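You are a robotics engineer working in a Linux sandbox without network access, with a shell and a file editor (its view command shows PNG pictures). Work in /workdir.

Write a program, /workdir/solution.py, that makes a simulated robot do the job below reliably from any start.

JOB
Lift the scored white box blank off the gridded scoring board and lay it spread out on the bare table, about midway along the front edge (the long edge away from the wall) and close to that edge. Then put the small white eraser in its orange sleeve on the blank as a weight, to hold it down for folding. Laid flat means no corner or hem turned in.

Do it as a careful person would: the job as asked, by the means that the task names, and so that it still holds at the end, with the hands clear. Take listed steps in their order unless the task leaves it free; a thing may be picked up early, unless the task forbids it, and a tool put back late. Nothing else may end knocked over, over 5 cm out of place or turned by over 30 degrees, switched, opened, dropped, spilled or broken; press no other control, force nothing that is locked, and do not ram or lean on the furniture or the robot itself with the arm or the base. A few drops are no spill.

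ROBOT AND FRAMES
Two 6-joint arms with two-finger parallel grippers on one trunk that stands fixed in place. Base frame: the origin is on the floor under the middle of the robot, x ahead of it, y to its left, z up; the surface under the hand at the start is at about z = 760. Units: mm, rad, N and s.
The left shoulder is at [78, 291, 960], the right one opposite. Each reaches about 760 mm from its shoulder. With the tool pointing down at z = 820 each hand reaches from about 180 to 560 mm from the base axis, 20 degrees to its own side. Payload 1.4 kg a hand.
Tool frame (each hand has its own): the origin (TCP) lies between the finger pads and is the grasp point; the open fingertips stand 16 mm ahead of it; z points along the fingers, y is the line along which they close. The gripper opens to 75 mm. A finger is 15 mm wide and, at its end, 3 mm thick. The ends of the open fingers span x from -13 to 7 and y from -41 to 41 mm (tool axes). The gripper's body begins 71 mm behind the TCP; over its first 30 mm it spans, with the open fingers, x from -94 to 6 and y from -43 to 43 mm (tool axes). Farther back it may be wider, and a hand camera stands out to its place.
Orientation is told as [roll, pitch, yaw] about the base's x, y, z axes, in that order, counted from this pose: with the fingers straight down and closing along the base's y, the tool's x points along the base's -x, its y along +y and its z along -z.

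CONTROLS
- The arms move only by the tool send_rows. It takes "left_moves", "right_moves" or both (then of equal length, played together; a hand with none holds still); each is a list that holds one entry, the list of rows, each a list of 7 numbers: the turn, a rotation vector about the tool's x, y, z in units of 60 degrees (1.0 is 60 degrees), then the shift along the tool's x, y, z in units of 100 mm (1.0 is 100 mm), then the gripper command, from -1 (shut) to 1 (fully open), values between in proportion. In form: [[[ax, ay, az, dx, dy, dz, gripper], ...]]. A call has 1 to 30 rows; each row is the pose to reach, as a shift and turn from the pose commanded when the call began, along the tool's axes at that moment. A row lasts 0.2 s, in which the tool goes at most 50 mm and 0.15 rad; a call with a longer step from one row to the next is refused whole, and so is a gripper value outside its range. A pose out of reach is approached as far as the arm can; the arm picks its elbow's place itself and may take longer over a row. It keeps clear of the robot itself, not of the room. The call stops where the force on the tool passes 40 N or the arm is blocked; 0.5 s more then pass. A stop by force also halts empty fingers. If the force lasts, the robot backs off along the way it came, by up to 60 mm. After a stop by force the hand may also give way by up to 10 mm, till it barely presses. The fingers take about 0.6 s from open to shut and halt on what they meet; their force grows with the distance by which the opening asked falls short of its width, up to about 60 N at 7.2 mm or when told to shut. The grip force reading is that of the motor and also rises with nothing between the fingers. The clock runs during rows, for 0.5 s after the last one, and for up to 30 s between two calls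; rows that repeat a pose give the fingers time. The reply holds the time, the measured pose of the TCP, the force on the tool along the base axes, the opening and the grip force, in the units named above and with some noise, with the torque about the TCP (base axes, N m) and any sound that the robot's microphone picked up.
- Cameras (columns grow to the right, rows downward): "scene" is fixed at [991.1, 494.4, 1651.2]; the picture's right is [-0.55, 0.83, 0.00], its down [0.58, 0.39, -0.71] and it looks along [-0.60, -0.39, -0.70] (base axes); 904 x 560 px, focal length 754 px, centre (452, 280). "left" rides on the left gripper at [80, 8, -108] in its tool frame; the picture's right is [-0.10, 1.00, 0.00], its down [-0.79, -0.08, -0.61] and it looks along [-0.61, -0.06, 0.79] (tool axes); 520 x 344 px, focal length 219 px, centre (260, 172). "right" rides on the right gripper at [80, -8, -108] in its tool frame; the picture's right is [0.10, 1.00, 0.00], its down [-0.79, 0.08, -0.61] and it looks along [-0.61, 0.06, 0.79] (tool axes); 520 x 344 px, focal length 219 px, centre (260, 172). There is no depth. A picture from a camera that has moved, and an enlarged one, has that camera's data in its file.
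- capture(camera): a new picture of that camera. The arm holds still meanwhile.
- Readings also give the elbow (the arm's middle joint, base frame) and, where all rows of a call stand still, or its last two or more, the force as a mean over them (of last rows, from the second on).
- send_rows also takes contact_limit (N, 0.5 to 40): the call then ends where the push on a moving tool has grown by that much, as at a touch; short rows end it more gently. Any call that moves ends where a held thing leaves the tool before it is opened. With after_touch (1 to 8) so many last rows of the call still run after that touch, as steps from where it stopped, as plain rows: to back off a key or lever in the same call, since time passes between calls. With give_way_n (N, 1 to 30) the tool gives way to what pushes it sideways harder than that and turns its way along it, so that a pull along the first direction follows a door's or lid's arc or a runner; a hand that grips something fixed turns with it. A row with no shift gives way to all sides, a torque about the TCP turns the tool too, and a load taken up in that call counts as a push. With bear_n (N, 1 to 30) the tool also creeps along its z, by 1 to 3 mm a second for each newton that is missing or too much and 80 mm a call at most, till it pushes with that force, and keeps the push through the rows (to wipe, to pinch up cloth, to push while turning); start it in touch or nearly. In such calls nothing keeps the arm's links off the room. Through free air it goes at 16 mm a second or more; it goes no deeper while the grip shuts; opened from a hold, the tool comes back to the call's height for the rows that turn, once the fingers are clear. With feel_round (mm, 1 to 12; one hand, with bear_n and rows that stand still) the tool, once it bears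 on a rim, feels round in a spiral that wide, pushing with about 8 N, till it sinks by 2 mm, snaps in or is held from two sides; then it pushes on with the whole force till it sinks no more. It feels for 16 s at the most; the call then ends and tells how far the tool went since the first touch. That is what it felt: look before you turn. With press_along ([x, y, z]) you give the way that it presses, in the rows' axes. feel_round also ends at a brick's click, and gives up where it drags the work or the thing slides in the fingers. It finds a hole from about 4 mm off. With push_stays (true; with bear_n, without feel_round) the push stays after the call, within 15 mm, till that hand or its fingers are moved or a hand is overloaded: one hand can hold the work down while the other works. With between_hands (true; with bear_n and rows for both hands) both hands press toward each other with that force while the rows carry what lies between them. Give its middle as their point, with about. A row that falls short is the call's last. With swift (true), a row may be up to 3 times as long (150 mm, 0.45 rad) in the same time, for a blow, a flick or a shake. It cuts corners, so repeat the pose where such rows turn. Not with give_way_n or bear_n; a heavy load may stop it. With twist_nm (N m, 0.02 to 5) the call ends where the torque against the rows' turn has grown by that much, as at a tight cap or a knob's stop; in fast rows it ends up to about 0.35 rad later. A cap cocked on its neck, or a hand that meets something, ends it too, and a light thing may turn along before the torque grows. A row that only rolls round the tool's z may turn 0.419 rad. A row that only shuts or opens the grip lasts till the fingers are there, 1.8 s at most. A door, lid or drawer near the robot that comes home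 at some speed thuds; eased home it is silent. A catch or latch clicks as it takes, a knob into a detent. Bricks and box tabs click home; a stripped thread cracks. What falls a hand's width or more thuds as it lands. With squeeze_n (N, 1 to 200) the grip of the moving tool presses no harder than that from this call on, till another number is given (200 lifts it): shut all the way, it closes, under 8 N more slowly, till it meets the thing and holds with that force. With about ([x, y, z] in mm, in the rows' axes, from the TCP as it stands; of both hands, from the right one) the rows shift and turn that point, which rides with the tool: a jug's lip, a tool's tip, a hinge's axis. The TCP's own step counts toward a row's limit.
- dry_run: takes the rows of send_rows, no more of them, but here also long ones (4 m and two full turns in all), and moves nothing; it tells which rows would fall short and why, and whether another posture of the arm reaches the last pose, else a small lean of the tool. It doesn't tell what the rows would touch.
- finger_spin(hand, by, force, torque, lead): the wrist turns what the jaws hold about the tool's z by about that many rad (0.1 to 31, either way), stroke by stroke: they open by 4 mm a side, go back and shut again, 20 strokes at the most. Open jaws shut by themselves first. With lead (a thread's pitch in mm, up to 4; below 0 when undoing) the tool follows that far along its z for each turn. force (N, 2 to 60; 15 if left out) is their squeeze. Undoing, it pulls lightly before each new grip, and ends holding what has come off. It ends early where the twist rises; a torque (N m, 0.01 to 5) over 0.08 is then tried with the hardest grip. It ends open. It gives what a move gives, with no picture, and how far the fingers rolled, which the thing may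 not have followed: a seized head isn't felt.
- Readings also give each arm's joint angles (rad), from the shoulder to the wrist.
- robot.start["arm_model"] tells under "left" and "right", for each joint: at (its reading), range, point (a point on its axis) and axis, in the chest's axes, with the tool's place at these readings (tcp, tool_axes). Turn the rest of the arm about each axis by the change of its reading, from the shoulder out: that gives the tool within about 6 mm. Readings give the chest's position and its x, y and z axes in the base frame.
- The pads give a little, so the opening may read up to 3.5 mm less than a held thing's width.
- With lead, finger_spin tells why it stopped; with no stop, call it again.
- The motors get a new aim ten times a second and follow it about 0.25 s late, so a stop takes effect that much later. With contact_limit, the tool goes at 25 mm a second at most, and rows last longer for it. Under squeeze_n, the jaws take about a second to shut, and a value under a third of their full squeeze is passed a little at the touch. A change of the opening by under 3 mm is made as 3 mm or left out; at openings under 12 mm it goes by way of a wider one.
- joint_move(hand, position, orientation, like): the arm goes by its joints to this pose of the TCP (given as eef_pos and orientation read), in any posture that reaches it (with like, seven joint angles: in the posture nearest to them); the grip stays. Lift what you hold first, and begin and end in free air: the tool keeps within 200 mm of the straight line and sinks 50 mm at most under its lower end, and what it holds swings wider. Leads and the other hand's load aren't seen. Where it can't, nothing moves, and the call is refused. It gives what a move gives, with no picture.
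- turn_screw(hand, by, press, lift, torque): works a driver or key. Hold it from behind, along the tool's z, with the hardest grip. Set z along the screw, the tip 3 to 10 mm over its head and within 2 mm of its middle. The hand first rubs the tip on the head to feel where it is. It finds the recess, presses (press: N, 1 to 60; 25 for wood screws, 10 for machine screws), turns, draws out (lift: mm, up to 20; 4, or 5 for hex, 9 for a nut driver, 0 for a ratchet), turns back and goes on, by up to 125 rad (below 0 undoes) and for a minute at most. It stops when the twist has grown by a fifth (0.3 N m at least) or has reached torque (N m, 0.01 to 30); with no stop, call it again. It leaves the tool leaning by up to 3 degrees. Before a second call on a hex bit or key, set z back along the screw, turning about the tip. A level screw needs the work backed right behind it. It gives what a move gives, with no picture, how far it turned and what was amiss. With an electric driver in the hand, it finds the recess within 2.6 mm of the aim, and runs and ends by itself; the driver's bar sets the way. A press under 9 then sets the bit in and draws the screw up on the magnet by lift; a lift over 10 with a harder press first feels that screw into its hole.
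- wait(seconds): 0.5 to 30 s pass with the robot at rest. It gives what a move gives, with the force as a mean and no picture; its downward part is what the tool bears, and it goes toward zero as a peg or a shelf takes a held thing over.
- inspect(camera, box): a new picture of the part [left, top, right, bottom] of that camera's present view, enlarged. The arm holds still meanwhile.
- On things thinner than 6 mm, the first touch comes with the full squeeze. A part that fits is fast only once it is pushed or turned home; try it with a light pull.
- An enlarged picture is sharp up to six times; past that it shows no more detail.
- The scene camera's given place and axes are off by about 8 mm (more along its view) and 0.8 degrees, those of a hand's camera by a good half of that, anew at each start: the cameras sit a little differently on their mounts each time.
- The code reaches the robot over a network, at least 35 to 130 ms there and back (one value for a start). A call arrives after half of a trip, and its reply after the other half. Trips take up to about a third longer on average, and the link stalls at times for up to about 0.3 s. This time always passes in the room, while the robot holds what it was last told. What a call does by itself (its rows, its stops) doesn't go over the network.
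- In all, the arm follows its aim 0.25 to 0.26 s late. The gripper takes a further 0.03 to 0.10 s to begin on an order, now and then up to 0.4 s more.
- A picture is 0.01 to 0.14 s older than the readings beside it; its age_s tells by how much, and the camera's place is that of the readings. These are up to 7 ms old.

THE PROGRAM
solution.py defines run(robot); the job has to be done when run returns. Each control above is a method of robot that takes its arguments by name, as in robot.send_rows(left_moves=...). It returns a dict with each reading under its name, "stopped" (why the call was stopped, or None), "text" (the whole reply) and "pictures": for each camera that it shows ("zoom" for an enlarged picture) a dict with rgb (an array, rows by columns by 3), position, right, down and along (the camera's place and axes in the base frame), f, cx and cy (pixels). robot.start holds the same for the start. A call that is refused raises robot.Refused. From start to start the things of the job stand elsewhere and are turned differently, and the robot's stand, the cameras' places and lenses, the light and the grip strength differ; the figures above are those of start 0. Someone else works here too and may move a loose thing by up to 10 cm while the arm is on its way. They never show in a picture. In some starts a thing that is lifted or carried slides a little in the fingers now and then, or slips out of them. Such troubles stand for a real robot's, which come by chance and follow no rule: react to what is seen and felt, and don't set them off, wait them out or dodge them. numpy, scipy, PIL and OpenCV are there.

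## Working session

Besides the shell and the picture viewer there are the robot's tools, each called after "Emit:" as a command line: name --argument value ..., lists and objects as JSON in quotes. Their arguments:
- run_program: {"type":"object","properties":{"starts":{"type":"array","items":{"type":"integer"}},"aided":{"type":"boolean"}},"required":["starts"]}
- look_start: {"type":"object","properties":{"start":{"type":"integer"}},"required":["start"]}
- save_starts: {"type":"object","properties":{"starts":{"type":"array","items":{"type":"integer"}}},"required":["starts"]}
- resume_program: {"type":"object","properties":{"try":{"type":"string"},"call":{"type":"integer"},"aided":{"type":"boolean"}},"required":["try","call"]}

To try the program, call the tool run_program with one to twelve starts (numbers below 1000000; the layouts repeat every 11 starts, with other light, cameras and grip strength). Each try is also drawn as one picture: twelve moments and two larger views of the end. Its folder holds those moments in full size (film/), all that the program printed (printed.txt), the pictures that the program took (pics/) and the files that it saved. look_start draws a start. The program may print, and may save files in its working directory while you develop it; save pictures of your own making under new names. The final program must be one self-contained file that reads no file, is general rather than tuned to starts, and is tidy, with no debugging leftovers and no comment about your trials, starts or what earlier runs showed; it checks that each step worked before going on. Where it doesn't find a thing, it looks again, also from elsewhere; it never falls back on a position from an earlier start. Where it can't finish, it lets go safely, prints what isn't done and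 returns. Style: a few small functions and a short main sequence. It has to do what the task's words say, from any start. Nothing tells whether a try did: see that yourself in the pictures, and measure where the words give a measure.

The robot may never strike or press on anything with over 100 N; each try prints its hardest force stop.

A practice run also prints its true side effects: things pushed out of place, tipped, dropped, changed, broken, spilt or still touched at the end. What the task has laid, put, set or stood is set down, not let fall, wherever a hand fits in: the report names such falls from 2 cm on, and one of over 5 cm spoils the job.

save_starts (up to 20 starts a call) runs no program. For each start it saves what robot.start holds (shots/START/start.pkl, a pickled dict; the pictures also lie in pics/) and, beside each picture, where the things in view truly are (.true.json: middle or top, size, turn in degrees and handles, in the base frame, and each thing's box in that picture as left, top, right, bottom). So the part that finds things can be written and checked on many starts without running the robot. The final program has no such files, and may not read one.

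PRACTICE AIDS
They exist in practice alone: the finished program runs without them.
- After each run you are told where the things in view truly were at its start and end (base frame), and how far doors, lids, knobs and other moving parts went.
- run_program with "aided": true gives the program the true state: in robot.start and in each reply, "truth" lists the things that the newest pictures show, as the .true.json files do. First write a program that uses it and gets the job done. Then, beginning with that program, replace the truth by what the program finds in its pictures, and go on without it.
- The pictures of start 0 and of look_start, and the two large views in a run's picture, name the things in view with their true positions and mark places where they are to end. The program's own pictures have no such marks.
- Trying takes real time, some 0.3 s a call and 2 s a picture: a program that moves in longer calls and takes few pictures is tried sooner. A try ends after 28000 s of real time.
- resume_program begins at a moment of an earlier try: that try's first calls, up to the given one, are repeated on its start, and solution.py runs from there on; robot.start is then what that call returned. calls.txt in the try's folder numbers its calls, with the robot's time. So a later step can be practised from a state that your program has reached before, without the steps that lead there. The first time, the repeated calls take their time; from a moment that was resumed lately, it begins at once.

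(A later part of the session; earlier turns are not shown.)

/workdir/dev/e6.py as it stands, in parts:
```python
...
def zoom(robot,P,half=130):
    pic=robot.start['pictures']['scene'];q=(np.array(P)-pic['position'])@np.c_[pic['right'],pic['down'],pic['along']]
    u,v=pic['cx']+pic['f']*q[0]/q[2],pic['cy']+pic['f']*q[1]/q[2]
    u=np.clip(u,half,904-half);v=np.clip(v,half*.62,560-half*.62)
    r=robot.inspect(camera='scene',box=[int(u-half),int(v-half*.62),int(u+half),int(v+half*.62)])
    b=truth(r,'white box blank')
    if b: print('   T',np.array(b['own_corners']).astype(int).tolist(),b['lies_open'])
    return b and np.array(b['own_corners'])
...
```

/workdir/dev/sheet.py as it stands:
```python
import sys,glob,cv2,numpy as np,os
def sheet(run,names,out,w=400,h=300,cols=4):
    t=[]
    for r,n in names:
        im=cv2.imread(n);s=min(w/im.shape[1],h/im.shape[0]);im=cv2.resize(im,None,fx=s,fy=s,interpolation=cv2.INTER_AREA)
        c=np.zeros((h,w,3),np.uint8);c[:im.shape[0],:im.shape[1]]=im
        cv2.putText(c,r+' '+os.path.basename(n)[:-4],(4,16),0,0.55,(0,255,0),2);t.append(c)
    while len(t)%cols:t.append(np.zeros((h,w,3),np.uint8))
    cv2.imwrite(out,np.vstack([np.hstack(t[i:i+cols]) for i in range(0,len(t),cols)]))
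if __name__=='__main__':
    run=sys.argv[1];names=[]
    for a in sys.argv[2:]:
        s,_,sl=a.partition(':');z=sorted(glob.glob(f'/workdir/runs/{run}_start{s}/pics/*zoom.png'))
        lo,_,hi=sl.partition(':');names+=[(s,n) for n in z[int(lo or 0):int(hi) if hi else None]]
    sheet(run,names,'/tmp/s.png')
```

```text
truly, parts that move: swing-out ruler turns from 88 (shut) to 0 (open) degrees: 0 at the start, 0 to 0 on the way, -0 at the end; clear guide rail turns from 0 (shut) to 92 (open) degrees: 91 at the start, 91 to 91 on the way, 91 at the end; scoring slider slides from 0 (shut) to 305 (open) mm: 0 at the start, 0 to 0 on the way, 0 at the end; scoring button slides from 0 (shut) to 2 (open) mm: -0 at the start, -0 to -0 on the way, -0 at the end; orange ink pad lid turns from 0 (shut) to 150 (open) degrees: -0 at the start, -0 to -0 on the way, -0 at the end; punch lever turns from 0 (shut) to 8 (open) degrees: -0 at the start, -0 to -0 on the way, -0 at the end
Done: the blank lies at the front edge with the eraser on it.

start 203: the program ran to its end; ended at 154 s after 134 calls; force stops 0; side effects: none; picture: runs/023_start203/film.png
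truly, at the start (base frame, mm): white box blank middle [670.0, 32.0, 779.0], its own corners [[550.0, 64.0, 779.0], [580.0, -52.0, 779.0], [789.0, 0.0, 779.0], [760.0, 117.0, 779.0]], 100% lying open; table front strip top [305.0, 0.0, 760.0], turned -90.0 degrees; eraser middle [469.0, 290.0, 766.0], turned -2.0 degrees; swing-out ruler middle [519.0, -162.0, 773.0], turned to 0.0 degrees (shut 88.0, open 0.0); orange box blank middle [565.0, 385.0, 760.0], its own corners [[460.0, 451.0, 761.0], [454.0, 330.0, 761.0], [670.0, 319.0, 761.0], [676.0, 439.0, 761.0]], 100% lying open; grid sheet middle [598.0, 1.0, 760.0], its own corners [[458.0, 217.0, 760.0], [458.0, -215.0, 760.0], [738.0, -215.0, 760.0], [738.0, 217.0, 760.0]], 100% lying open; clear guide rail middle [667.0, 148.0, 813.0], turned to 91.0 degrees (shut 0.0, open 92.0)
truly, at the end (base frame, mm): white box blank middle [295.0, -9.0, 760.0], its own corners [[216.0, -105.0, 760.0], [335.0, -126.0, 760.0], [373.0, 86.0, 760.0], [254.0, 108.0, 760.0]], 100% lying open; table front strip top [305.0, 0.0, 760.0], turned -90.0 degrees; eraser middle [298.0, -8.0, 766.0], turned -93.0 degrees; pulpboard coaster middle [485.0, -440.0, 761.0], turned -88.0 degrees; note card middle [482.0, -585.0, 760.0], its own corners [[447.0, -520.0, 760.0], [440.0, -647.0, 760.0], [517.0, -651.0, 760.0], [523.0, -524.0, 760.0]], 100% lying open; orange box blank middle [565.0, 385.0, 760.0], its own corners [[460.0, 451.0, 761.0], [454.0, 330.0, 761.0], [670.0, 319.0, 761.0], [676.0, 439.0, 761.0]], 100% lying open; rubber stamp middle [572.0, -455.0, 773.0], turned -81.0 degrees; rubber stamp middle [557.0, -538.0, 773.0], turned -111.0 degrees; scored card base middle [560.0, 545.0, 760.0], its own corners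 [[450.0, 611.0, 761.0], [455.0, 471.0, 761.0], [670.0, 479.0, 761.0], [666.0, 618.0, 761.0]], 100% lying open; paper offcut middle [605.0, -321.0, 760.0], its own corners [[541.0, -316.0, 760.0], [579.0, -380.0, 760.0], [669.0, -326.0, 760.0], [631.0, -262.0, 760.0]], 100% lying open; swing-out ruler middle [519.0, -162.0, 773.0], turned to -0.0 degrees (shut 88.0, open 0.0); folded scrap paper middle [613.0, -312.0, 763.0], its own corners [[554.0, -289.0, 760.0], [606.0, -375.0, 760.0], [606.0, -374.0, 761.0], [555.0, -289.0, 761.0]], 51% lying open; folded paper slip middle [617.0, -301.0, 769.0], its own corners [[574.0, -282.0, 762.0], [609.0, -348.0, 762.0], [611.0, -347.0, 763.0], [576.0, -281.0, 763.0]], 52% lying open; bone folder middle [350.0, 742.0, 763.0], turned -90.0 degrees; rubber stamp middle [578.0, -635.0, 773.0], turned -62.0 degrees; orange ink pad lid middle [658.0, -480.0, 776.0], turned to -0.0 degrees (shut 0.0, open 150.0)
truly, parts that move: swing-out ruler turns from 88 (shut) to 0 (open) degrees: 0 at the start, 0 to 0 on the way, -0 at the end; clear guide rail turns from 0 (shut) to 92 (open) degrees: 91 at the start, 91 to 91 on the way, 91 at the end; scoring slider slides from 0 (shut) to 305 (open) mm: 0 at the start, 0 to 0 on the way, 0 at the end; scoring button slides from 0 (shut) to 2 (open) mm: -0 at the start, -0 to -0 on the way, -0 at the end; punch lever turns from 0 (shut) to 8 (open) degrees: -0 at the start, -0 to -0 on the way, -0 at the end; orange ink pad lid turns from 0 (shut) to 150 (open) degrees: -0 at the start, -0 to -0 on the way, -0 at the end
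Done: the blank lies at the front edge with the eraser on it.

start 204: the program ran to its end; ended at 179 s after 149 calls; force stops 0; side effects: none; picture: runs/023_start204/film.png
truly, at the start (base frame, mm): white box blank middle [670.0, 82.0, 779.0], its own corners [[550.0, 114.0, 779.0], [580.0, -2.0, 779.0], [789.0, 50.0, 779.0], [760.0, 167.0, 779.0]], 100% lying open; table front strip top [305.0, 50.0, 760.0], turned -90.0 degrees; eraser middle [445.0, 313.0, 766.0], turned 37.0 degrees; swing-out ruler middle [519.0, -112.0, 773.0], turned to 0.0 degrees (shut 88.0, open 0.0); grid sheet middle [598.0, 51.0, 760.0], its own corners [[458.0, 267.0, 760.0], [458.0, -165.0, 760.0], [738.0, -165.0, 760.0], [738.0, 267.0, 760.0]], 100% lying open; orange box blank middle [565.0, 435.0, 760.0], its own corners [[460.0, 501.0, 761.0], [454.0, 380.0, 761.0], [670.0, 369.0, 761.0], [676.0, 489.0, 761.0]], 100% lying open; clear guide rail middle [667.0, 198.0, 813.0], turned to 91.0 degrees (shut 0.0, open 92.0); folded paper slip middle [617.0, -251.0, 769.0], its own corners [[574.0, -232.0, 762.0], [609.0, -298.0, 762.0], [611.0, -297.0, 763.0], [576.0, -231.0, 763.0]], 52% lying open
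truly, at the end (base frame, mm): white box blank middle [286.0, 42.0, 760.0], its own corners [[225.0, -65.0, 760.0], [346.0, -66.0, 763.0], [348.0, 150.0, 760.0], [227.0, 150.0, 760.0]], 100% lying open; table front strip top [305.0, 50.0, 760.0], turned -90.0 degrees; eraser middle [294.0, 54.0, 766.0], turned -90.0 degrees; pulpboard coaster middle [485.0, -390.0, 761.0], turned -88.0 degrees; note card middle [482.0, -535.0, 760.0], its own corners [[447.0, -470.0, 760.0], [441.0, -597.0, 760.0], [517.0, -601.0, 760.0], [523.0, -474.0, 760.0]], 100% lying open; rubber stamp middle [557.0, -488.0, 773.0], turned -111.0 degrees; rubber stamp middle [572.0, -405.0, 773.0], turned -81.0 degrees; orange box blank middle [565.0, 435.0, 760.0], its own corners [[460.0, 501.0, 761.0], [454.0, 380.0, 761.0], [670.0, 369.0, 761.0], [676.0, 489.0, 761.0]], 100% lying open; scored card base middle [560.0, 595.0, 760.0], its own corners [[450.0, 661.0, 761.0], [455.0, 521.0, 761.0], [670.0, 529.0, 761.0], [666.0, 668.0, 761.0]], 100% lying open; rubber stamp middle [578.0, -585.0, 773.0], turned -62.0 degrees; paper offcut middle [605.0, -271.0, 760.0], its own corners [[541.0, -266.0, 760.0], [579.0, -330.0, 760.0], [669.0, -276.0, 760.0], [631.0, -212.0, 760.0]], 100% lying open; wooden plaque middle [482.0, -685.0, 763.0], turned -87.0 degrees; folded scrap paper middle [613.0, -262.0, 763.0], its own corners [[554.0, -239.0, 760.0], [606.0, -325.0, 760.0], [606.0, -324.0, 761.0], [555.0, -239.0, 761.0]], 51% lying open; folded paper slip middle [617.0, -251.0, 769.0], its own corners [[574.0, -232.0, 762.0], [609.0, -298.0, 762.0], [611.0, -297.0, 763.0], [576.0, -231.0, 763.0]], 52% lying open; orange ink pad lid middle [658.0, -430.0, 776.0], turned to -0.0 degrees (shut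 0.0, open 150.0); swing-out ruler middle [519.0, -112.0, 773.0], turned to -0.0 degrees (shut 88.0, open 0.0)
truly, parts that move: swing-out ruler turns from 88 (shut) to 0 (open) degrees: 0 at the start, 0 to 0 on the way, -0 at the end; clear guide rail turns from 0 (shut) to 92 (open) degrees: 91 at the start, 91 to 91 on the way, 91 at the end; scoring slider slides from 0 (shut) to 305 (open) mm: 0 at the start, 0 to 0 on the way, 0 at the end; scoring button slides from 0 (shut) to 2 (open) mm: -0 at the start, -0 to -0 on the way, -0 at the end; orange ink pad lid turns from 0 (shut) to 150 (open) degrees: -0 at the start, -0 to -0 on the way, -0 at the end; punch lever turns from 0 (shut) to 8 (open) degrees: -0 at the start, -0 to -0 on the way, -0 at the end
Done: the blank lies at the front edge with the eraser on it.

start 205: the program ran to its end; ended at 185 s after 158 calls; force stops 0; side effects: none; picture: runs/023_start205/film.png
truly, at the start (base frame, mm): white box blank middle [670.0, 32.0, 779.0], its own corners [[550.0, 64.0, 779.0], [580.0, -52.0, 779.0], [789.0, 0.0, 779.0], [760.0, 117.0, 779.0]], 100% lying open; table front strip top [305.0, 0.0, 760.0], turned -90.0 degrees; eraser middle [630.0, 246.0, 766.0], turned -32.0 degrees; swing-out ruler middle [519.0, -162.0, 773.0], turned to 0.0 degrees (shut 88.0, open 0.0); grid sheet middle [598.0, 1.0, 760.0], its own corners [[458.0, 217.0, 760.0], [458.0, -215.0, 760.0], [738.0, -215.0, 760.0], [738.0, 217.0, 760.0]], 100% lying open; orange box blank middle [565.0, 385.0, 760.0], its own corners [[460.0, 451.0, 761.0], [454.0, 330.0, 761.0], [670.0, 319.0, 761.0], [676.0, 439.0, 761.0]], 100% lying open; clear guide rail middle [667.0, 148.0, 813.0], turned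 to 91.0 degrees (shut 0.0, open 92.0); folded paper slip middle [617.0, -301.0, 769.0], its own corners [[574.0, -282.0, 762.0], [609.0, -348.0, 762.0], [611.0, -347.0, 763.0], [576.0, -281.0, 763.0]], 52% lying open; folded scrap paper middle [613.0, -312.0, 763.0], its own corners [[554.0, -289.0, 760.0], [606.0, -375.0, 760.0], [606.0, -374.0, 761.0], [555.0, -289.0, 761.0]], 51% lying open; paper offcut middle [605.0, -321.0, 760.0], its own corners [[541.0, -316.0, 760.0], [579.0, -380.0, 760.0], [669.0, -326.0, 760.0], [631.0, -262.0, 760.0]], 100% lying open; scoring board middle [666.0, 33.0, 774.0], turned -90.0 degrees; pulpboard coaster middle [485.0, -440.0, 761.0], turned -88.0 degrees
truly, at the end (base frame, mm): white box blank middle [291.0, -28.0, 760.0], its own corners [[222.0, -131.0, 760.0], [342.0, -141.0, 760.0], [361.0, 74.0, 760.0], [241.0, 84.0, 760.0]], 100% lying open; table front strip top [305.0, 0.0, 760.0], turned -90.0 degrees; eraser middle [276.0, -22.0, 766.0], turned -90.0 degrees; pulpboard coaster middle [485.0, -440.0, 761.0], turned -88.0 degrees; note card middle [482.0, -585.0, 760.0], its own corners [[447.0, -520.0, 760.0], [440.0, -647.0, 760.0], [517.0, -651.0, 760.0], [523.0, -524.0, 760.0]], 100% lying open; orange box blank middle [565.0, 385.0, 760.0], its own corners [[460.0, 451.0, 761.0], [454.0, 330.0, 761.0], [670.0, 319.0, 761.0], [676.0, 439.0, 761.0]], 100% lying open; rubber stamp middle [572.0, -455.0, 773.0], turned -81.0 degrees; rubber stamp middle [557.0, -538.0, 773.0], turned -111.0 degrees; scored card base middle [560.0, 545.0, 760.0], its own corners [[450.0, 611.0, 761.0], [455.0, 471.0, 761.0], [670.0, 479.0, 761.0], [666.0, 618.0, 761.0]], 100% lying open; swing-out ruler middle [519.0, -162.0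, 773.0], turned to 0.0 degrees (shut 88.0, open 0.0); paper offcut middle [605.0, -321.0, 760.0], its own corners [[541.0, -316.0, 760.0], [579.0, -380.0, 760.0], [669.0, -326.0, 760.0], [631.0, -262.0, 760.0]], 100% lying open; folded scrap paper middle [613.0, -312.0, 763.0], its own corners [[554.0, -289.0, 760.0], [606.0, -375.0, 760.0], [606.0, -374.0, 761.0], [555.0, -289.0, 761.0]], 51% lying open; folded paper slip middle [617.0, -301.0, 769.0], its own corners [[574.0, -282.0, 762.0], [609.0, -348.0, 762.0], [611.0, -347.0, 763.0], [576.0, -281.0, 763.0]], 52% lying open; bone folder middle [350.0, 742.0, 763.0], turned -90.0 degrees; orange ink pad lid middle [658.0, -480.0, 776.0], turned to -0.0 degrees (shut 0.0, open 150.0); rubber stamp middle [578.0, -635.0, 773.0], turned -62.0 degrees
truly, parts that move: swing-out ruler turns from 88 (shut) to 0 (open) degrees: 0 at the start, 0 to 0 on the way, 0 at the end; clear guide rail turns from 0 (shut) to 92 (open) degrees: 91 at the start, 91 to 91 on the way, 91 at the end; scoring slider slides from 0 (shut) to 305 (open) mm: 0 at the start, 0 to 0 on the way, 0 at the end; scoring button slides from 0 (shut) to 2 (open) mm: -0 at the start, -0 to -0 on the way, -0 at the end; orange ink pad lid turns from 0 (shut) to 150 (open) degrees: -0 at the start, -0 to -0 on the way, -0 at the end; punch lever turns from 0 (shut) to 8 (open) degrees: -0 at the start, -0 to -0 on the way, -0 at the end; punch ram slides from 0 (shut) to 11 (open) mm: -0 at the start, -0 to -0 on the way, -0 at the end
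Done: the blank lies at the front edge with the eraser on it.

start 206: the program ran to its end; ended at 151 s after 128 calls; force stops 0; side effects: none; picture: runs/023_start206/film.png
truly, at the start (base frame, mm): white box blank middle [720.0, 82.0, 779.0], its own corners [[600.0, 114.0, 779.0], [630.0, -2.0, 779.0], [839.0, 50.0, 779.0], [810.0, 167.0, 779.0]], 100% lying open; table front strip top [355.0, 50.0, 760.0], turned -90.0 degrees; eraser middle [557.0, 342.0, 766.0], turned 169.0 degrees; swing-out ruler middle [569.0, -112.0, 773.0], turned to 0.0 degrees (shut 88.0, open 0.0); orange box blank middle [615.0, 435.0, 760.0], its own corners [[510.0, 501.0, 761.0], [504.0, 380.0, 761.0], [720.0, 369.0, 761.0], [726.0, 489.0, 761.0]], 100% lying open; grid sheet middle [648.0, 51.0, 760.0], its own corners [[508.0, 267.0, 760.0], [508.0, -165.0, 760.0], [788.0, -165.0, 760.0], [788.0, 267.0, 760.0]], 100% lying open
truly, at the end (base frame, mm): white box blank middle [353.0, 50.0, 760.0], its own corners [[275.0, -46.0, 760.0], [393.0, -67.0, 760.0], [431.0, 146.0, 760.0], [313.0, 167.0, 760.0]], 100% lying open; table front strip top [355.0, 50.0, 760.0], turned -90.0 degrees; eraser middle [351.0, 47.0, 766.0], turned 92.0 degrees; pulpboard coaster middle [535.0, -390.0, 761.0], turned -88.0 degrees; note card middle [532.0, -535.0, 760.0], its own corners [[497.0, -470.0, 760.0], [491.0, -597.0, 760.0], [567.0, -601.0, 760.0], [573.0, -474.0, 760.0]], 100% lying open; rubber stamp middle [607.0, -488.0, 773.0], turned -111.0 degrees; rubber stamp middle [622.0, -405.0, 773.0], turned -81.0 degrees; orange box blank middle [615.0, 435.0, 760.0], its own corners [[510.0, 501.0, 761.0], [504.0, 380.0, 761.0], [720.0, 369.0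, 761.0], [726.0, 489.0, 761.0]], 100% lying open; cleaning cloth middle [352.0, -756.0, 762.0], its own corners [[267.0, -694.0, 761.0], [296.0, -840.0, 763.0], [437.0, -816.0, 767.0], [414.0, -671.0, 762.0]], 100% lying open; scored card base middle [610.0, 595.0, 760.0], its own corners [[500.0, 661.0, 761.0], [505.0, 521.0, 761.0], [720.0, 529.0, 761.0], [716.0, 668.0, 761.0]], 100% lying open; wooden plaque middle [532.0, -685.0, 763.0], turned -87.0 degrees; rubber stamp middle [628.0, -585.0, 773.0], turned -62.0 degrees; paper offcut middle [655.0, -271.0, 760.0], its own corners [[591.0, -266.0, 760.0], [629.0, -330.0, 760.0], [719.0, -276.0, 760.0], [681.0, -212.0, 760.0]], 100% lying open; swing-out ruler middle [569.0, -112.0, 773.0], turned to -0.0 degrees (shut 88.0, open 0.0); folded scrap paper middle [663.0, -262.0, 763.0], its own corners [[604.0, -239.0, 760.0], [656.0, -325.0, 760.0], [656.0, -324.0, 761.0], [605.0, -239.0, 761.0]], 51% lying open; folded paper slip middle [667.0, -251.0, 769.0], its own corners [[624.0, -232.0, 762.0], [659.0, -298.0, 762.0], [661.0, -297.0, 763.0], [626.0, -231.0, 763.0]], 52% lying open
truly, parts that move: swing-out ruler turns from 88 (shut) to 0 (open) degrees: 0 at the start, 0 to 0 on the way, -0 at the end; clear guide rail turns from 0 (shut) to 92 (open) degrees: 91 at the start, 91 to 91 on the way, 91 at the end; scoring slider slides from 0 (shut) to 305 (open) mm: 0 at the start, 0 to 0 on the way, 0 at the end; scoring button slides from 0 (shut) to 2 (open) mm: -0 at the start, -0 to -0 on the way, -0 at the end; orange ink pad lid turns from 0 (shut) to 150 (open) degrees: -0 at the start, -0 to -0 on the way, -0 at the end; punch lever turns from 0 (shut) to 8 (open) degrees: -0 at the start, -0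 to -0 on the way, -0 at the end
Done: the blank lies at the front edge with the eraser on it.

start 207: the program ran to its end; ended at 174 s after 153 calls; force stops 0; side effects: none; picture: runs/023_start207/film.png
truly, at the start (base frame, mm): white box blank middle [670.0, 32.0, 779.0], its own corners [[550.0, 64.0, 779.0], [580.0, -52.0, 779.0], [789.0, 0.0, 779.0], [760.0, 117.0, 779.0]], 100% lying open; table front strip top [305.0, 0.0, 760.0], turned -90.0 degrees; eraser middle [517.0, 282.0, 766.0], turned -162.0 degrees; swing-out ruler middle [519.0, -162.0, 773.0], turned to 0.0 degrees (shut 88.0, open 0.0); orange box blank middle [565.0, 385.0, 760.0], its own corners [[460.0, 451.0, 761.0], [454.0, 330.0, 761.0], [670.0, 319.0, 761.0], [676.0, 439.0, 761.0]], 100% lying open; clear guide rail middle [667.0, 148.0, 813.0], turned to 91.0 degrees (shut 0.0, open 92.0); grid sheet middle [598.0, 1.0, 760.0], its own corners [[458.0, 217.0, 760.0], [458.0, -215.0, 760.0], [738.0, -215.0, 760.0], [738.0, 217.0, 760.0]], 100% lying open; scoring board middle [666.0, 33.0, 774.0], turned -90.0 degrees
truly, at the end (base frame, mm): white box blank middle [285.0, -2.0, 760.0], its own corners [[215.0, -105.0, 760.0], [335.0, -115.0, 760.0], [354.0, 100.0, 760.0], [234.0, 110.0, 760.0]], 100% lying open; table front strip top [305.0, 0.0, 760.0], turned -90.0 degrees; eraser middle [295.0, 2.0, 766.0], turned 89.0 degrees; pulpboard coaster middle [485.0, -440.0, 761.0], turned -88.0 degrees; note card middle [482.0, -585.0, 760.0], its own corners [[447.0, -520.0, 760.0], [440.0, -647.0, 760.0], [517.0, -651.0, 760.0], [523.0, -524.0, 760.0]], 100% lying open; orange box blank middle [565.0, 385.0, 760.0], its own corners [[460.0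, 451.0, 761.0], [454.0, 330.0, 761.0], [670.0, 319.0, 761.0], [676.0, 439.0, 761.0]], 100% lying open; rubber stamp middle [572.0, -455.0, 773.0], turned -81.0 degrees; rubber stamp middle [557.0, -538.0, 773.0], turned -111.0 degrees; scored card base middle [560.0, 545.0, 760.0], its own corners [[450.0, 611.0, 761.0], [455.0, 471.0, 761.0], [670.0, 479.0, 761.0], [666.0, 618.0, 761.0]], 100% lying open; paper offcut middle [605.0, -321.0, 760.0], its own corners [[541.0, -316.0, 760.0], [579.0, -380.0, 760.0], [669.0, -326.0, 760.0], [631.0, -262.0, 760.0]], 100% lying open; swing-out ruler middle [519.0, -162.0, 773.0], turned to -0.0 degrees (shut 88.0, open 0.0); folded scrap paper middle [613.0, -312.0, 763.0], its own corners [[554.0, -289.0, 760.0], [606.0, -375.0, 760.0], [606.0, -374.0, 761.0], [555.0, -289.0, 761.0]], 51% lying open; folded paper slip middle [617.0, -301.0, 769.0], its own corners [[574.0, -282.0, 762.0], [609.0, -348.0, 762.0], [611.0, -347.0, 763.0], [576.0, -281.0, 763.0]], 52% lying open; bone folder middle [350.0, 742.0, 763.0], turned -90.0 degrees; rubber stamp middle [578.0, -635.0, 773.0], turned -62.0 degrees; orange ink pad lid middle [658.0, -480.0, 776.0], turned to -0.0 degrees (shut 0.0, open 150.0)
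truly, parts that move: swing-out ruler turns from 88 (shut) to 0 (open) degrees: 0 at the start, 0 to 0 on the way, -0 at the end; clear guide rail turns from 0 (shut) to 92 (open) degrees: 91 at the start, 91 to 91 on the way, 91 at the end; scoring slider slides from 0 (shut) to 305 (open) mm: 0 at the start, 0 to 0 on the way, 0 at the end; scoring button slides from 0 (shut) to 2 (open) mm: -0 at the start, -0 to -0 on the way, -0 at the end; orange ink pad lid turns from 0 (shut) to 150 (open) degrees: -0 at the start, -0 to -0 on the way, -0 at the end; punch lever turns from 0 (shut) to 8 (open) degrees: -0 at the start, -0 to -0 on the way, -0 at the end
Done: the blank lies at the front edge with the eraser on it.

start 208: the program ran to its end; ended at 186 s after 154 calls; force stops 0; side effects: none; picture: runs/023_start208/film.png
truly, at the start (base frame, mm): white box blank middle [670.0, 33.0, 779.0], its own corners [[550.0, 65.0, 779.0], [580.0, -52.0, 779.0], [789.0, 1.0, 779.0], [760.0, 118.0, 779.0]], 100% lying open; table front strip top [305.0, 0.0, 760.0], turned -90.0 degrees; eraser middle [505.0, 262.0, 766.0], turned -21.0 degrees; swing-out ruler middle [519.0, -162.0, 773.0], turned to 0.0 degrees (shut 88.0, open 0.0); grid sheet middle [598.0, 1.0, 760.0], its own corners [[458.0, 217.0, 760.0], [458.0, -215.0, 760.0], [738.0, -215.0, 760.0], [738.0, 217.0, 760.0]], 100% lying open; orange box blank middle [565.0, 385.0, 760.0], its own corners [[460.0, 451.0, 761.0], [454.0, 330.0, 761.0], [670.0, 319.0, 761.0], [676.0, 440.0, 761.0]], 100% lying open; clear guide rail middle [667.0, 149.0, 813.0], turned to 91.0 degrees (shut 0.0, open 92.0)
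truly, at the end (base frame, mm): white box blank middle [303.0, -14.0, 760.0], its own corners [[221.0, -106.0, 760.0], [339.0, -132.0, 760.0], [385.0, 79.0, 760.0], [267.0, 105.0, 760.0]], 100% lying open; table front strip top [305.0, 0.0, 760.0], turned -90.0 degrees; eraser middle [306.0, -9.0, 766.0], turned -91.0 degrees; pulpboard coaster middle [485.0, -440.0, 761.0], turned -88.0 degrees; note card middle [482.0, -585.0, 760.0], its own corners [[447.0, -520.0, 760.0], [441.0, -646.0, 760.0], [517.0, -650.0, 760.0], [523.0, -524.0, 760.0]], 100% lying open; orange box blank middle [565.0, 385.0, 760.0], its own corners [[460.0, 451.0, 761.0], [454.0, 330.0, 761.0], [670.0, 319.0, 761.0], [676.0, 440.0, 761.0]], 100% lying open; rubber stamp middle [572.0, -455.0, 773.0], turned -81.0 degrees; rubber stamp middle [557.0, -538.0, 773.0], turned -111.0 degrees; scored card base middle [560.0, 545.0, 760.0], its own corners [[450.0, 611.0, 761.0], [455.0, 471.0, 761.0], [670.0, 479.0, 761.0], [665.0, 619.0, 761.0]], 100% lying open; paper offcut middle [605.0, -321.0, 760.0], its own corners [[541.0, -316.0, 760.0], [579.0, -380.0, 760.0], [669.0, -326.0, 760.0], [631.0, -262.0, 760.0]], 100% lying open; swing-out ruler middle [519.0, -162.0, 773.0], turned to -0.0 degrees (shut 88.0, open 0.0); folded scrap paper middle [614.0, -312.0, 763.0], its own corners [[554.0, -289.0, 760.0], [606.0, -375.0, 760.0], [606.0, -374.0, 761.0], [555.0, -289.0, 761.0]], 51% lying open; folded paper slip middle [617.0, -301.0, 769.0], its own corners [[574.0, -281.0, 762.0], [609.0, -348.0, 762.0], [611.0, -347.0, 763.0], [576.0, -281.0, 763.0]], 52% lying open; rubber stamp middle [578.0, -635.0, 773.0], turned -62.0 degrees; bone folder middle [350.0, 742.0, 763.0], turned -90.0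 degrees; orange ink pad lid middle [658.0, -480.0, 776.0], turned to -0.0 degrees (shut 0.0, open 150.0)
truly, parts that move: swing-out ruler turns from 88 (shut) to 0 (open) degrees: 0 at the start, 0 to 0 on the way, -0 at the end; clear guide rail turns from 0 (shut) to 92 (open) degrees: 91 at the start, 91 to 91 on the way, 91 at the end; scoring slider slides from 0 (shut) to 305 (open) mm: 0 at the start, 0 to 0 on the way, 0 at the end; scoring button slides from 0 (shut) to 2 (open) mm: -0 at the start, -0 to -0 on the way, -0 at the end; punch lever turns from 0 (shut) to 8 (open) degrees: -0 at the start, -0 to -0 on the way, -0 at the end; punch ram slides from 0 (shut) to 11 (open) mm: -0 at the start, -0 to -0 on the way, -0 at the end; orange ink pad lid turns from 0 (shut) to 150 (open) degrees: -0 at the start, -0 to -0 on the way, -0 at the end
Done: the blank lies at the front edge with the eraser on it.

start 209: the program ran to its end; ended at 232 s after 202 calls; force stops 0; side effects: none; picture: runs/023_start209/film.png
truly, at the start (base frame, mm): white box blank middle [720.0, 32.0, 779.0], its own corners [[600.0, 64.0, 779.0], [630.0, -52.0, 779.0], [839.0, 0.0, 779.0], [810.0, 117.0, 779.0]], 100% lying open; table front strip top [355.0, 0.0, 760.0], turned -90.0 degrees; eraser middle [507.0, 287.0, 766.0], turned 5.0 degrees; swing-out ruler middle [569.0, -162.0, 773.0], turned to 0.0 degrees (shut 88.0, open 0.0); orange box blank middle [615.0, 385.0, 760.0], its own corners [[510.0, 451.0, 761.0], [504.0, 330.0, 761.0], [720.0, 319.0, 761.0], [726.0, 439.0, 761.0]], 100% lying open; clear guide rail middle [717.0, 148.0, 813.0], turned to 91.0 degrees (shut 0.0, open 92.0)
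truly, at the end (base frame, mm): white box blank middle [348.0, -14.0, 760.0], its own corners [[268.0, -109.0, 760.0], [386.0, -132.0, 760.0], [427.0, 80.0, 760.0], [309.0, 103.0, 760.0]], 100% lying open; table front strip top [355.0, 0.0, 760.0], turned -90.0 degrees; eraser middle [351.0, -8.0, 766.0], turned -91.0 degrees; pulpboard coaster middle [535.0, -440.0, 761.0], turned -88.0 degrees; note card middle [532.0, -585.0, 760.0], its own corners [[497.0, -520.0, 760.0], [490.0, -647.0, 760.0], [567.0, -651.0, 760.0], [573.0, -524.0, 760.0]], 100% lying open; orange box blank middle [615.0, 385.0, 760.0], its own corners [[510.0, 451.0, 761.0], [504.0, 330.0, 761.0], [720.0, 319.0, 761.0], [726.0, 439.0, 761.0]], 100% lying open; rubber stamp middle [622.0, -455.0, 773.0], turned -81.0 degrees; rubber stamp middle [607.0, -538.0, 773.0], turned -111.0 degrees; scored card base middle [610.0, 545.0, 760.0], its own corners [[500.0, 611.0, 761.0], [505.0, 471.0, 761.0], [720.0, 479.0, 761.0], [716.0, 618.0, 761.0]], 100% lying open; swing-out ruler middle [569.0, -162.0, 773.0], turned to -0.0 degrees (shut 88.0, open 0.0); bone folder middle [400.0, 741.0, 763.0], turned -90.0 degrees; paper offcut middle [655.0, -321.0, 760.0], its own corners [[591.0, -316.0, 760.0], [629.0, -380.0, 760.0], [719.0, -326.0, 760.0], [681.0, -262.0, 760.0]], 100% lying open; folded scrap paper middle [663.0, -312.0, 763.0], its own corners [[604.0, -289.0, 760.0], [656.0, -375.0, 760.0], [656.0, -374.0, 761.0], [605.0, -289.0, 761.0]], 51% lying open; folded paper slip middle [667.0, -301.0, 769.0], its own corners [[624.0, -282.0, 762.0], [659.0, -348.0, 762.0], [661.0, -347.0, 763.0], [626.0, -281.0, 763.0]], 52% lying open
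truly, parts that move: swing-out ruler turns from 88 (shut) to 0 (open) degrees: 0 at the start, 0 to 0 on the way, -0 at the end; clear guide rail turns from 0 (shut) to 92 (open) degrees: 91 at the start, 91 to 91 on the way, 91 at the end; scoring slider slides from 0 (shut) to 305 (open) mm: 0 at the start, 0 to 0 on the way, 0 at the end; scoring button slides from 0 (shut) to 2 (open) mm: -0 at the start, -0 to -0 on the way, -0 at the end; punch lever turns from 0 (shut) to 8 (open) degrees: -0 at the start, -0 to -0 on the way, -0 at the end
Done: the blank lies at the front edge with the eraser on it.

start 210: the program ran to its end; ended at 161 s after 137 calls; force stops 0; side effects: none; picture: runs/023_start210/film.png
truly, at the start (base frame, mm): white box blank middle [720.0, 32.0, 779.0], its own corners [[600.0, 64.0, 779.0], [630.0, -52.0, 779.0], [839.0, 0.0, 779.0], [810.0, 117.0, 779.0]], 100% lying open; table front strip top [355.0, 0.0, 760.0], turned -90.0 degrees; eraser middle [500.0, 288.0, 766.0], turned -35.0 degrees; swing-out ruler middle [569.0, -162.0, 773.0], turned to 0.0 degrees (shut 88.0, open 0.0); grid sheet middle [648.0, 1.0, 760.0], its own corners [[508.0, 217.0, 760.0], [508.0, -215.0, 760.0], [788.0, -215.0, 760.0], [788.0, 217.0, 760.0]], 100% lying open; orange box blank middle [615.0, 385.0, 760.0], its own corners [[510.0, 451.0, 761.0], [504.0, 330.0, 761.0], [720.0, 319.0, 761.0], [726.0, 439.0, 761.0]], 100% lying open; clear guide rail middle [717.0, 148.0, 813.0], turned to 91.0 degrees (shut 0.0, open 92.0)
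truly, at the end (base frame, mm): white box blank middle [360.0, 11.0, 760.0], its own corners [[282.0, -85.0, 760.0], [401.0, -106.0, 760.0], [437.0, 107.0, 760.0], [319.0, 127.0, 760.0]], 100% lying open; table front strip top [355.0, 0.0, 760.0], turned -90.0 degrees; eraser middle [368.0, 18.0, 766.0], turned -90.0 degrees; pulpboard coaster middle [535.0, -440.0, 761.0], turned -88.0 degrees; note card middle [532.0, -585.0, 760.0], its own corners [[497.0, -520.0, 760.0], [490.0, -647.0, 760.0], [567.0, -651.0, 760.0], [573.0, -524.0, 760.0]], 100% lying open; orange box blank middle [615.0, 385.0, 760.0], its own corners [[510.0, 451.0, 761.0], [504.0, 330.0, 761.0], [720.0, 319.0, 761.0], [726.0, 439.0, 761.0]], 100% lying open; rubber stamp middle [622.0, -455.0, 773.0], turned -81.0 degrees; rubber stamp middle [607.0, -538.0, 773.0], turned -111.0 degrees; swing-out ruler middle [569.0, -162.0, 773.0], turned to -0.0 degrees (shut 88.0, open 0.0); paper offcut middle [655.0, -321.0, 760.0], its own corners [[591.0, -316.0, 760.0], [629.0, -380.0, 760.0], [719.0, -326.0, 760.0], [681.0, -262.0, 760.0]], 100% lying open; folded scrap paper middle [663.0, -312.0, 763.0], its own corners [[604.0, -289.0, 760.0], [656.0, -375.0, 760.0], [656.0, -374.0, 761.0], [605.0, -289.0, 761.0]], 51% lying open; folded paper slip middle [667.0, -301.0, 769.0], its own corners [[624.0, -282.0, 762.0], [659.0, -348.0, 762.0], [661.0, -347.0, 763.0], [626.0, -281.0, 763.0]], 52% lying open
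truly, parts that move: swing-out ruler turns from 88 (shut) to 0 (open) degrees: 0 at the start, 0 to 0 on the way, -0 at the end; clear guide rail turns from 0 (shut) to 92 (open) degrees: 91 at the start, 91 to 91 on the way, 91 at the end; scoring slider slides from 0 (shut) to 305 (open) mm: 0 at the start, 0 to 0 on the way, 0 at the end; scoring button slides from 0 (shut) to 2 (open) mm: -0 at the start, -0 to -0 on the way, -0 at the end; punch lever turns from 0 (shut) to 8 (open) degrees: -0 at the start, -0 to -0 on the way, -0 at the end; punch ram slides from 0 (shut) to 11 (open) mm: -0 at the start, -0 to -0 on the way, -0 at the end
Done: the blank lies at the front edge with the eraser on it.

start 211: the program ran to its end; ended at 152 s after 128 calls; force stops 0; side effects: none; picture: runs/023_start211/film.png
truly, at the start (base frame, mm): white box blank middle [620.0, 32.0, 779.0], its own corners [[500.0, 64.0, 779.0], [530.0, -52.0, 779.0], [739.0, 0.0, 779.0], [710.0, 117.0, 779.0]], 100% lying open; table front strip top [255.0, 0.0, 760.0], turned -90.0 degrees; eraser middle [385.0, 333.0, 766.0], turned 98.0 degrees; swing-out ruler middle [469.0, -162.0, 773.0], turned to 0.0 degrees (shut 88.0, open 0.0); orange box blank middle [515.0, 385.0, 760.0], its own corners [[410.0, 451.0, 761.0], [404.0, 330.0, 761.0], [620.0, 319.0, 761.0], [626.0, 439.0, 761.0]], 100% lying open; grid sheet middle [548.0, 1.0, 760.0], its own corners [[408.0, 217.0, 760.0], [408.0, -215.0, 760.0], [688.0, -215.0, 760.0], [688.0, 217.0, 760.0]], 100% lying open; clear guide rail middle [617.0, 148.0, 813.0], turned to 91.0 degrees (shut 0.0, open 92.0); scoring board middle [616.0, 33.0, 774.0], turned -90.0 degrees; scored card base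 middle [510.0, 545.0, 760.0], its own corners [[400.0, 611.0, 761.0], [405.0, 471.0, 761.0], [620.0, 479.0, 761.0], [616.0, 618.0, 761.0]], 100% lying open; folded paper slip middle [567.0, -301.0, 769.0], its own corners [[524.0, -282.0, 762.0], [559.0, -348.0, 762.0], [561.0, -347.0, 763.0], [526.0, -281.0, 763.0]], 52% lying open
truly, at the end (base frame, mm): white box blank middle [250.0, -8.0, 760.0], its own corners [[172.0, -104.0, 760.0], [291.0, -124.0, 760.0], [327.0, 89.0, 760.0], [208.0, 109.0, 760.0]], 100% lying open; table front strip top [255.0, 0.0, 760.0], turned -90.0 degrees; eraser middle [258.0, -7.0, 766.0], turned -89.0 degrees; pulpboard coaster middle [435.0, -440.0, 761.0], turned -88.0 degrees; rubber stamp middle [522.0, -455.0, 773.0], turned -81.0 degrees; orange box blank middle [515.0, 385.0, 760.0], its own corners [[410.0, 451.0, 761.0], [404.0, 330.0, 761.0], [620.0, 319.0, 761.0], [626.0, 439.0, 761.0]], 100% lying open; note card middle [432.0, -585.0, 760.0], its own corners [[397.0, -520.0, 760.0], [390.0, -647.0, 760.0], [467.0, -651.0, 760.0], [473.0, -524.0, 760.0]], 100% lying open; rubber stamp middle [507.0, -538.0, 773.0], turned -111.0 degrees; scored card base middle [510.0, 545.0, 760.0], its own corners [[400.0, 611.0, 761.0], [405.0, 471.0, 761.0], [620.0, 479.0, 761.0], [616.0, 618.0, 761.0]], 100% lying open; paper offcut middle [555.0, -321.0, 760.0], its own corners [[491.0, -316.0, 760.0], [529.0, -380.0, 760.0], [619.0, -326.0, 760.0], [581.0, -262.0, 760.0]], 100% lying open; folded scrap paper middle [563.0, -312.0, 763.0], its own corners [[504.0, -289.0, 760.0], [556.0, -375.0, 760.0], [556.0, -374.0, 761.0], [505.0, -289.0, 761.0]], 51% lying open; folded paper slip middle [567.0, -301.0, 769.0], its own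 corners [[524.0, -282.0, 762.0], [559.0, -348.0, 762.0], [561.0, -347.0, 763.0], [526.0, -281.0, 763.0]], 52% lying open; swing-out ruler middle [469.0, -162.0, 773.0], turned to -0.0 degrees (shut 88.0, open 0.0); orange ink pad lid middle [608.0, -480.0, 776.0], turned to -0.0 degrees (shut 0.0, open 150.0); orange ink pad middle [610.0, -480.0, 767.0], turned -90.0 degrees; rubber stamp middle [528.0, -635.0, 773.0], turned -62.0 degrees
truly, parts that move: swing-out ruler turns from 88 (shut) to 0 (open) degrees: 0 at the start, 0 to 0 on the way, -0 at the end; clear guide rail turns from 0 (shut) to 92 (open) degrees: 91 at the start, 91 to 91 on the way, 91 at the end; black ink pad lid turns from 0 (shut) to 150 (open) degrees: -0 at the start, -0 to -0 on the way, -0 at the end; orange ink pad lid turns from 0 (shut) to 150 (open) degrees: -0 at the start, -0 to -0 on the way, -0 at the end; scoring slider slides from 0 (shut) to 305 (open) mm: 0 at the start, 0 to 0 on the way, 0 at the end; scoring button slides from 0 (shut) to 2 (open) mm: -0 at the start, -0 to -0 on the way, -0 at the end
Done: the blank lies at the front edge with the eraser on it.
```

```bash
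cd /workdir; for s in 200 201 202 203 204 205 206 207 208 209 210 211; do echo $s $(ls runs/023_start$s/pics | grep -E '(left|right).png' | grep -v ^000 | sed 's/_left.png/L/;s/_right.png/R/'); done; python - <<'E'
import sys,glob;sys.path.insert(0,'/workdir/dev')
from sheet import sheet
z=lambda s:[(str(s),n) for n in sorted(glob.glob(f'/workdir/runs/023_start{s}/pics/*zoom.png'))]
sheet('023',z(209)[2:]+z(204)[2:],'/tmp/s.png',w=300,h=200,cols=5)
sheet('023',z(205)[4:]+z(207)[4:]+z(208)[4:],'/tmp/s2.png',w=300,h=200,cols=5)
E
```

```text
200 003L 008R 016R 043R 089R 096L 102L 122L 152R
201 004L 009R 016R 039R 085R 091L 096L 115L 146R
202 004L 009R 017R 043R 091R 097L 103L 123L 154R
203 003L 009R 017R 045R 090R 097L 102L 125L 156R
204 003L 008R 016R 043R 093R 099L 104L 122L 143L 174R
205 004L 009R 017R 042R 090R 097L 103L 128L 152L 182R
206 003L 008R 016R 041R 088R 094L 099L 117L 149R
207 003L 008R 015R 040R 085R 091L 096L 117L 123L 128L 146L 177R
208 004L 009R 016R 040R 086R 092L 097L 115L 123L 128L 147L 178R
209 003L 009R 017R 043R 089R 096L 101L 123L 135L 139L 144L 162L 173L 177L 199L 230R
210 004L 009R 016R 044R 092R 098L 104L 128L 159R
211 004L 009R 017R 042R 087R 094L 100L 118L 149R
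```

View /tmp/s.png

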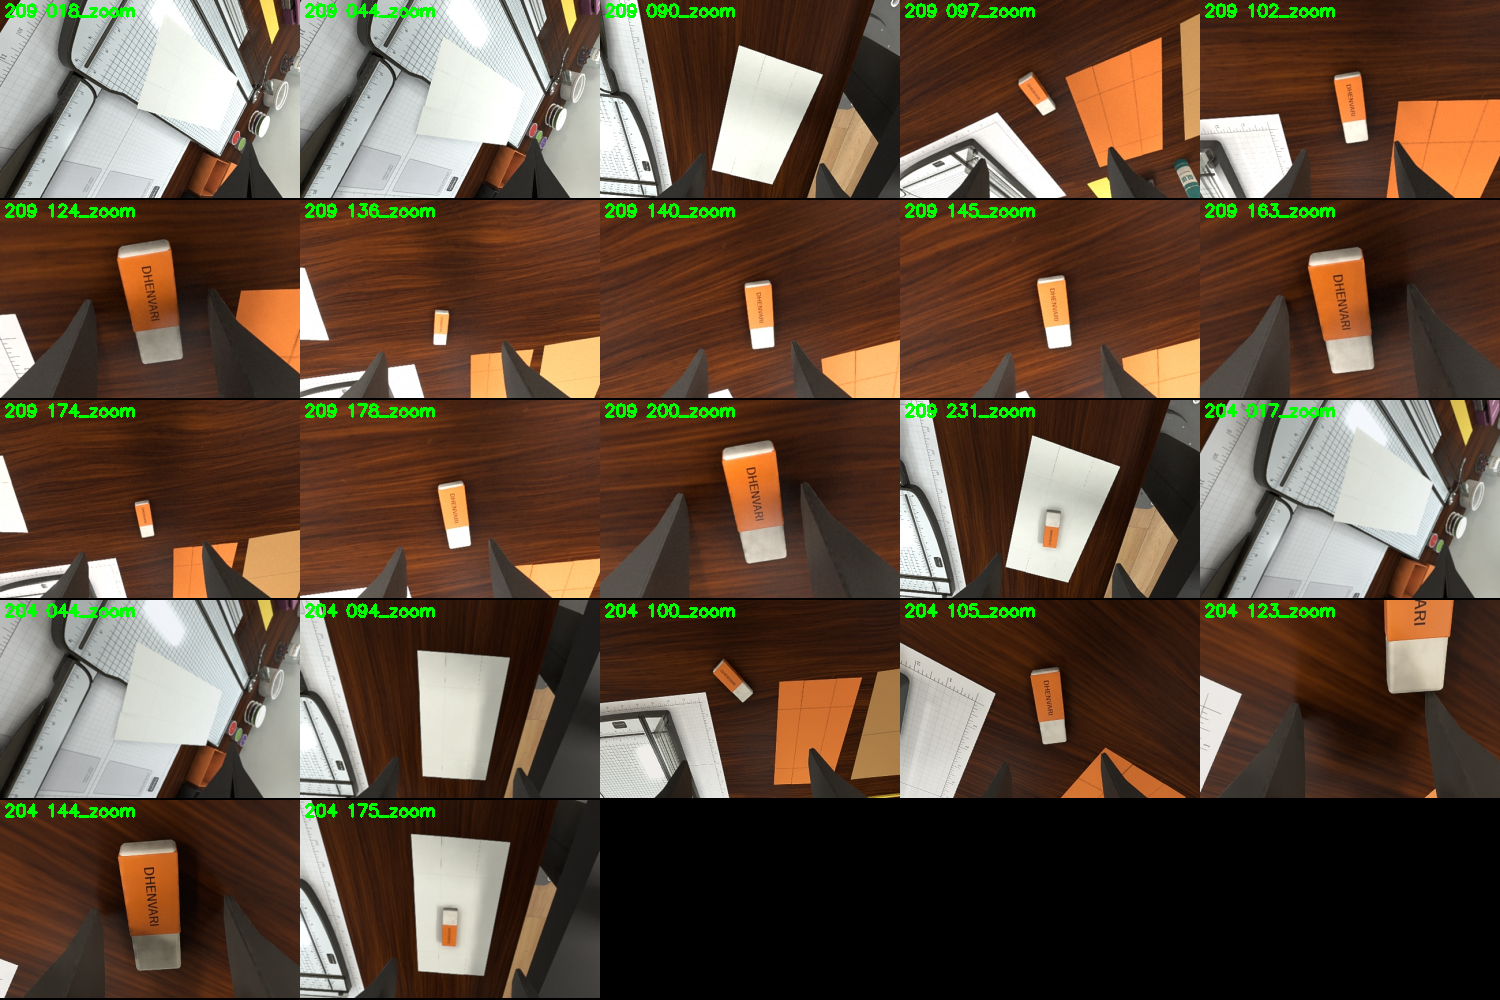

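View /tmp/s2.png

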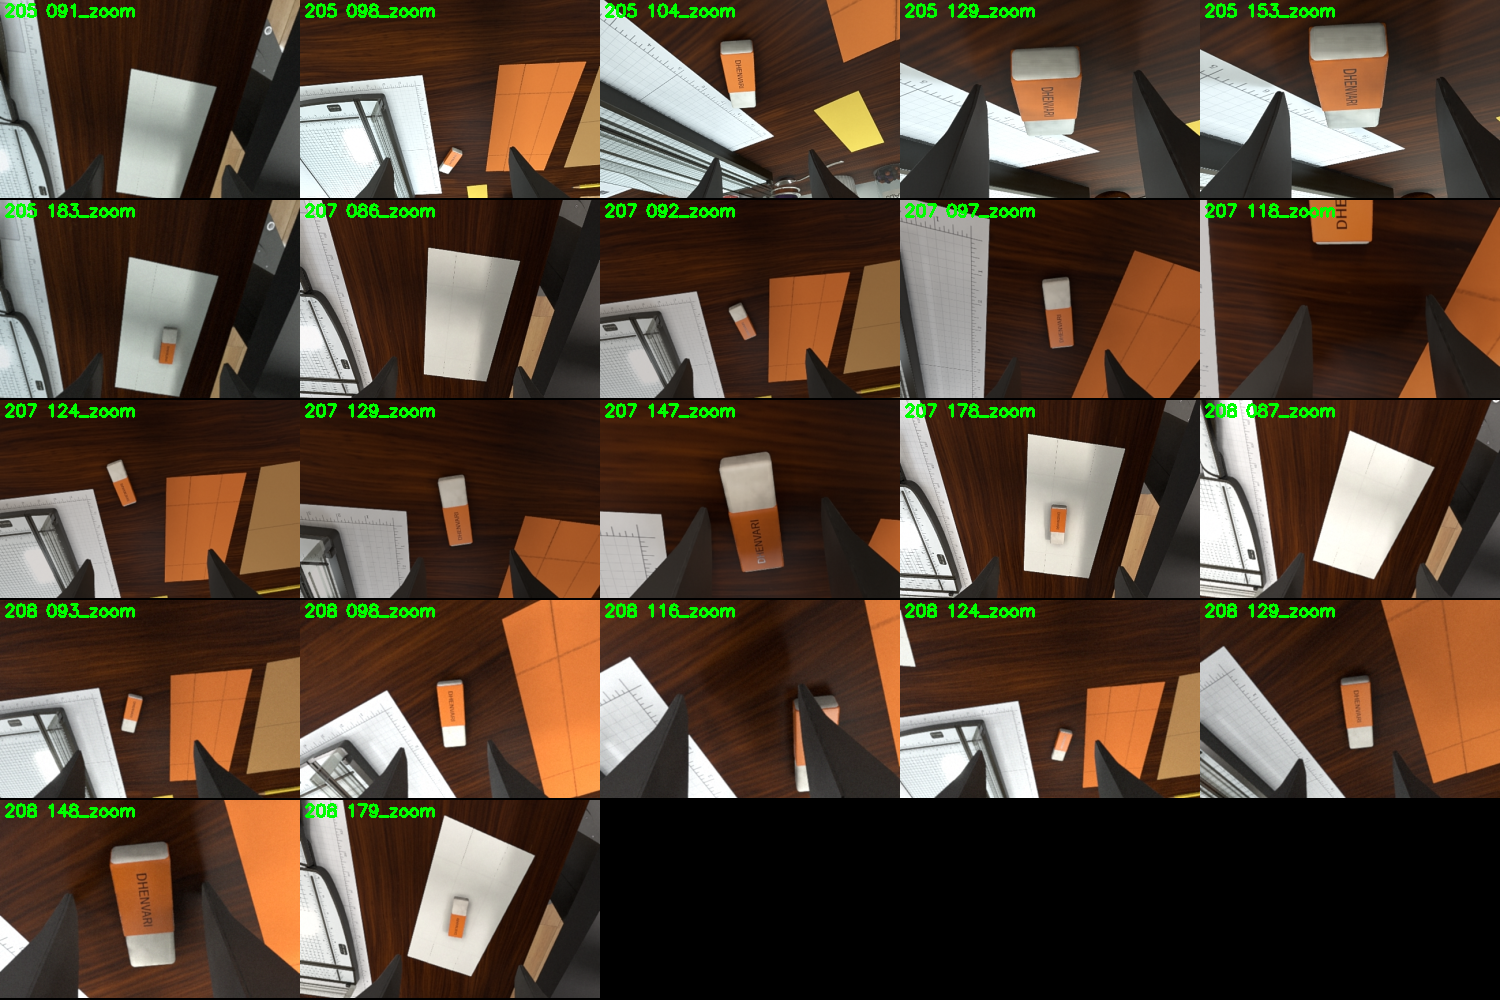

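```bash
cd /workdir && sed -n '101,112p;134,146p' runs/023_start209/calls.txt | tr '\n' ';'; cat > solution.py <<'E'
import numpy as np
def run(robot):
    def show(tag, q):
        r = robot.capture(camera="left")
        e = {t["name"]: t for t in r.get("truth") or []}.get("eraser")
        print(tag, q.get("time"), q.get("left_eef_pos"), q.get("left_ft_force"), q.get("left_grip_width"), q.get("left_grasp_force"), q.get("stopped"), "E", e and (e["centre"], e["yaw"]))
    show("begin", robot.start)
E
```

```text
101 115.7 s send_rows;102 116.5 s send_rows;103 117.8 s wait;104 117.9 s capture;105 118.0 s inspect;106 121.8 s send_rows;107 122.8 s send_rows;108 124.9 s send_rows;109 126.9 s send_rows;110 128.7 s send_rows;111 130.1 s send_rows;112 131.2 s joint_move;134 152.3 s send_rows;135 153.1 s send_rows;136 153.8 s send_rows;137 154.6 s send_rows;138 156.0 s wait;139 156.1 s capture;140 156.1 s inspect;141 160.0 s send_rows;142 161.9 s send_rows;143 163.7 s send_rows;144 165.2 s send_rows;145 166.7 s send_rows;146 167.7 s joint_move;
```

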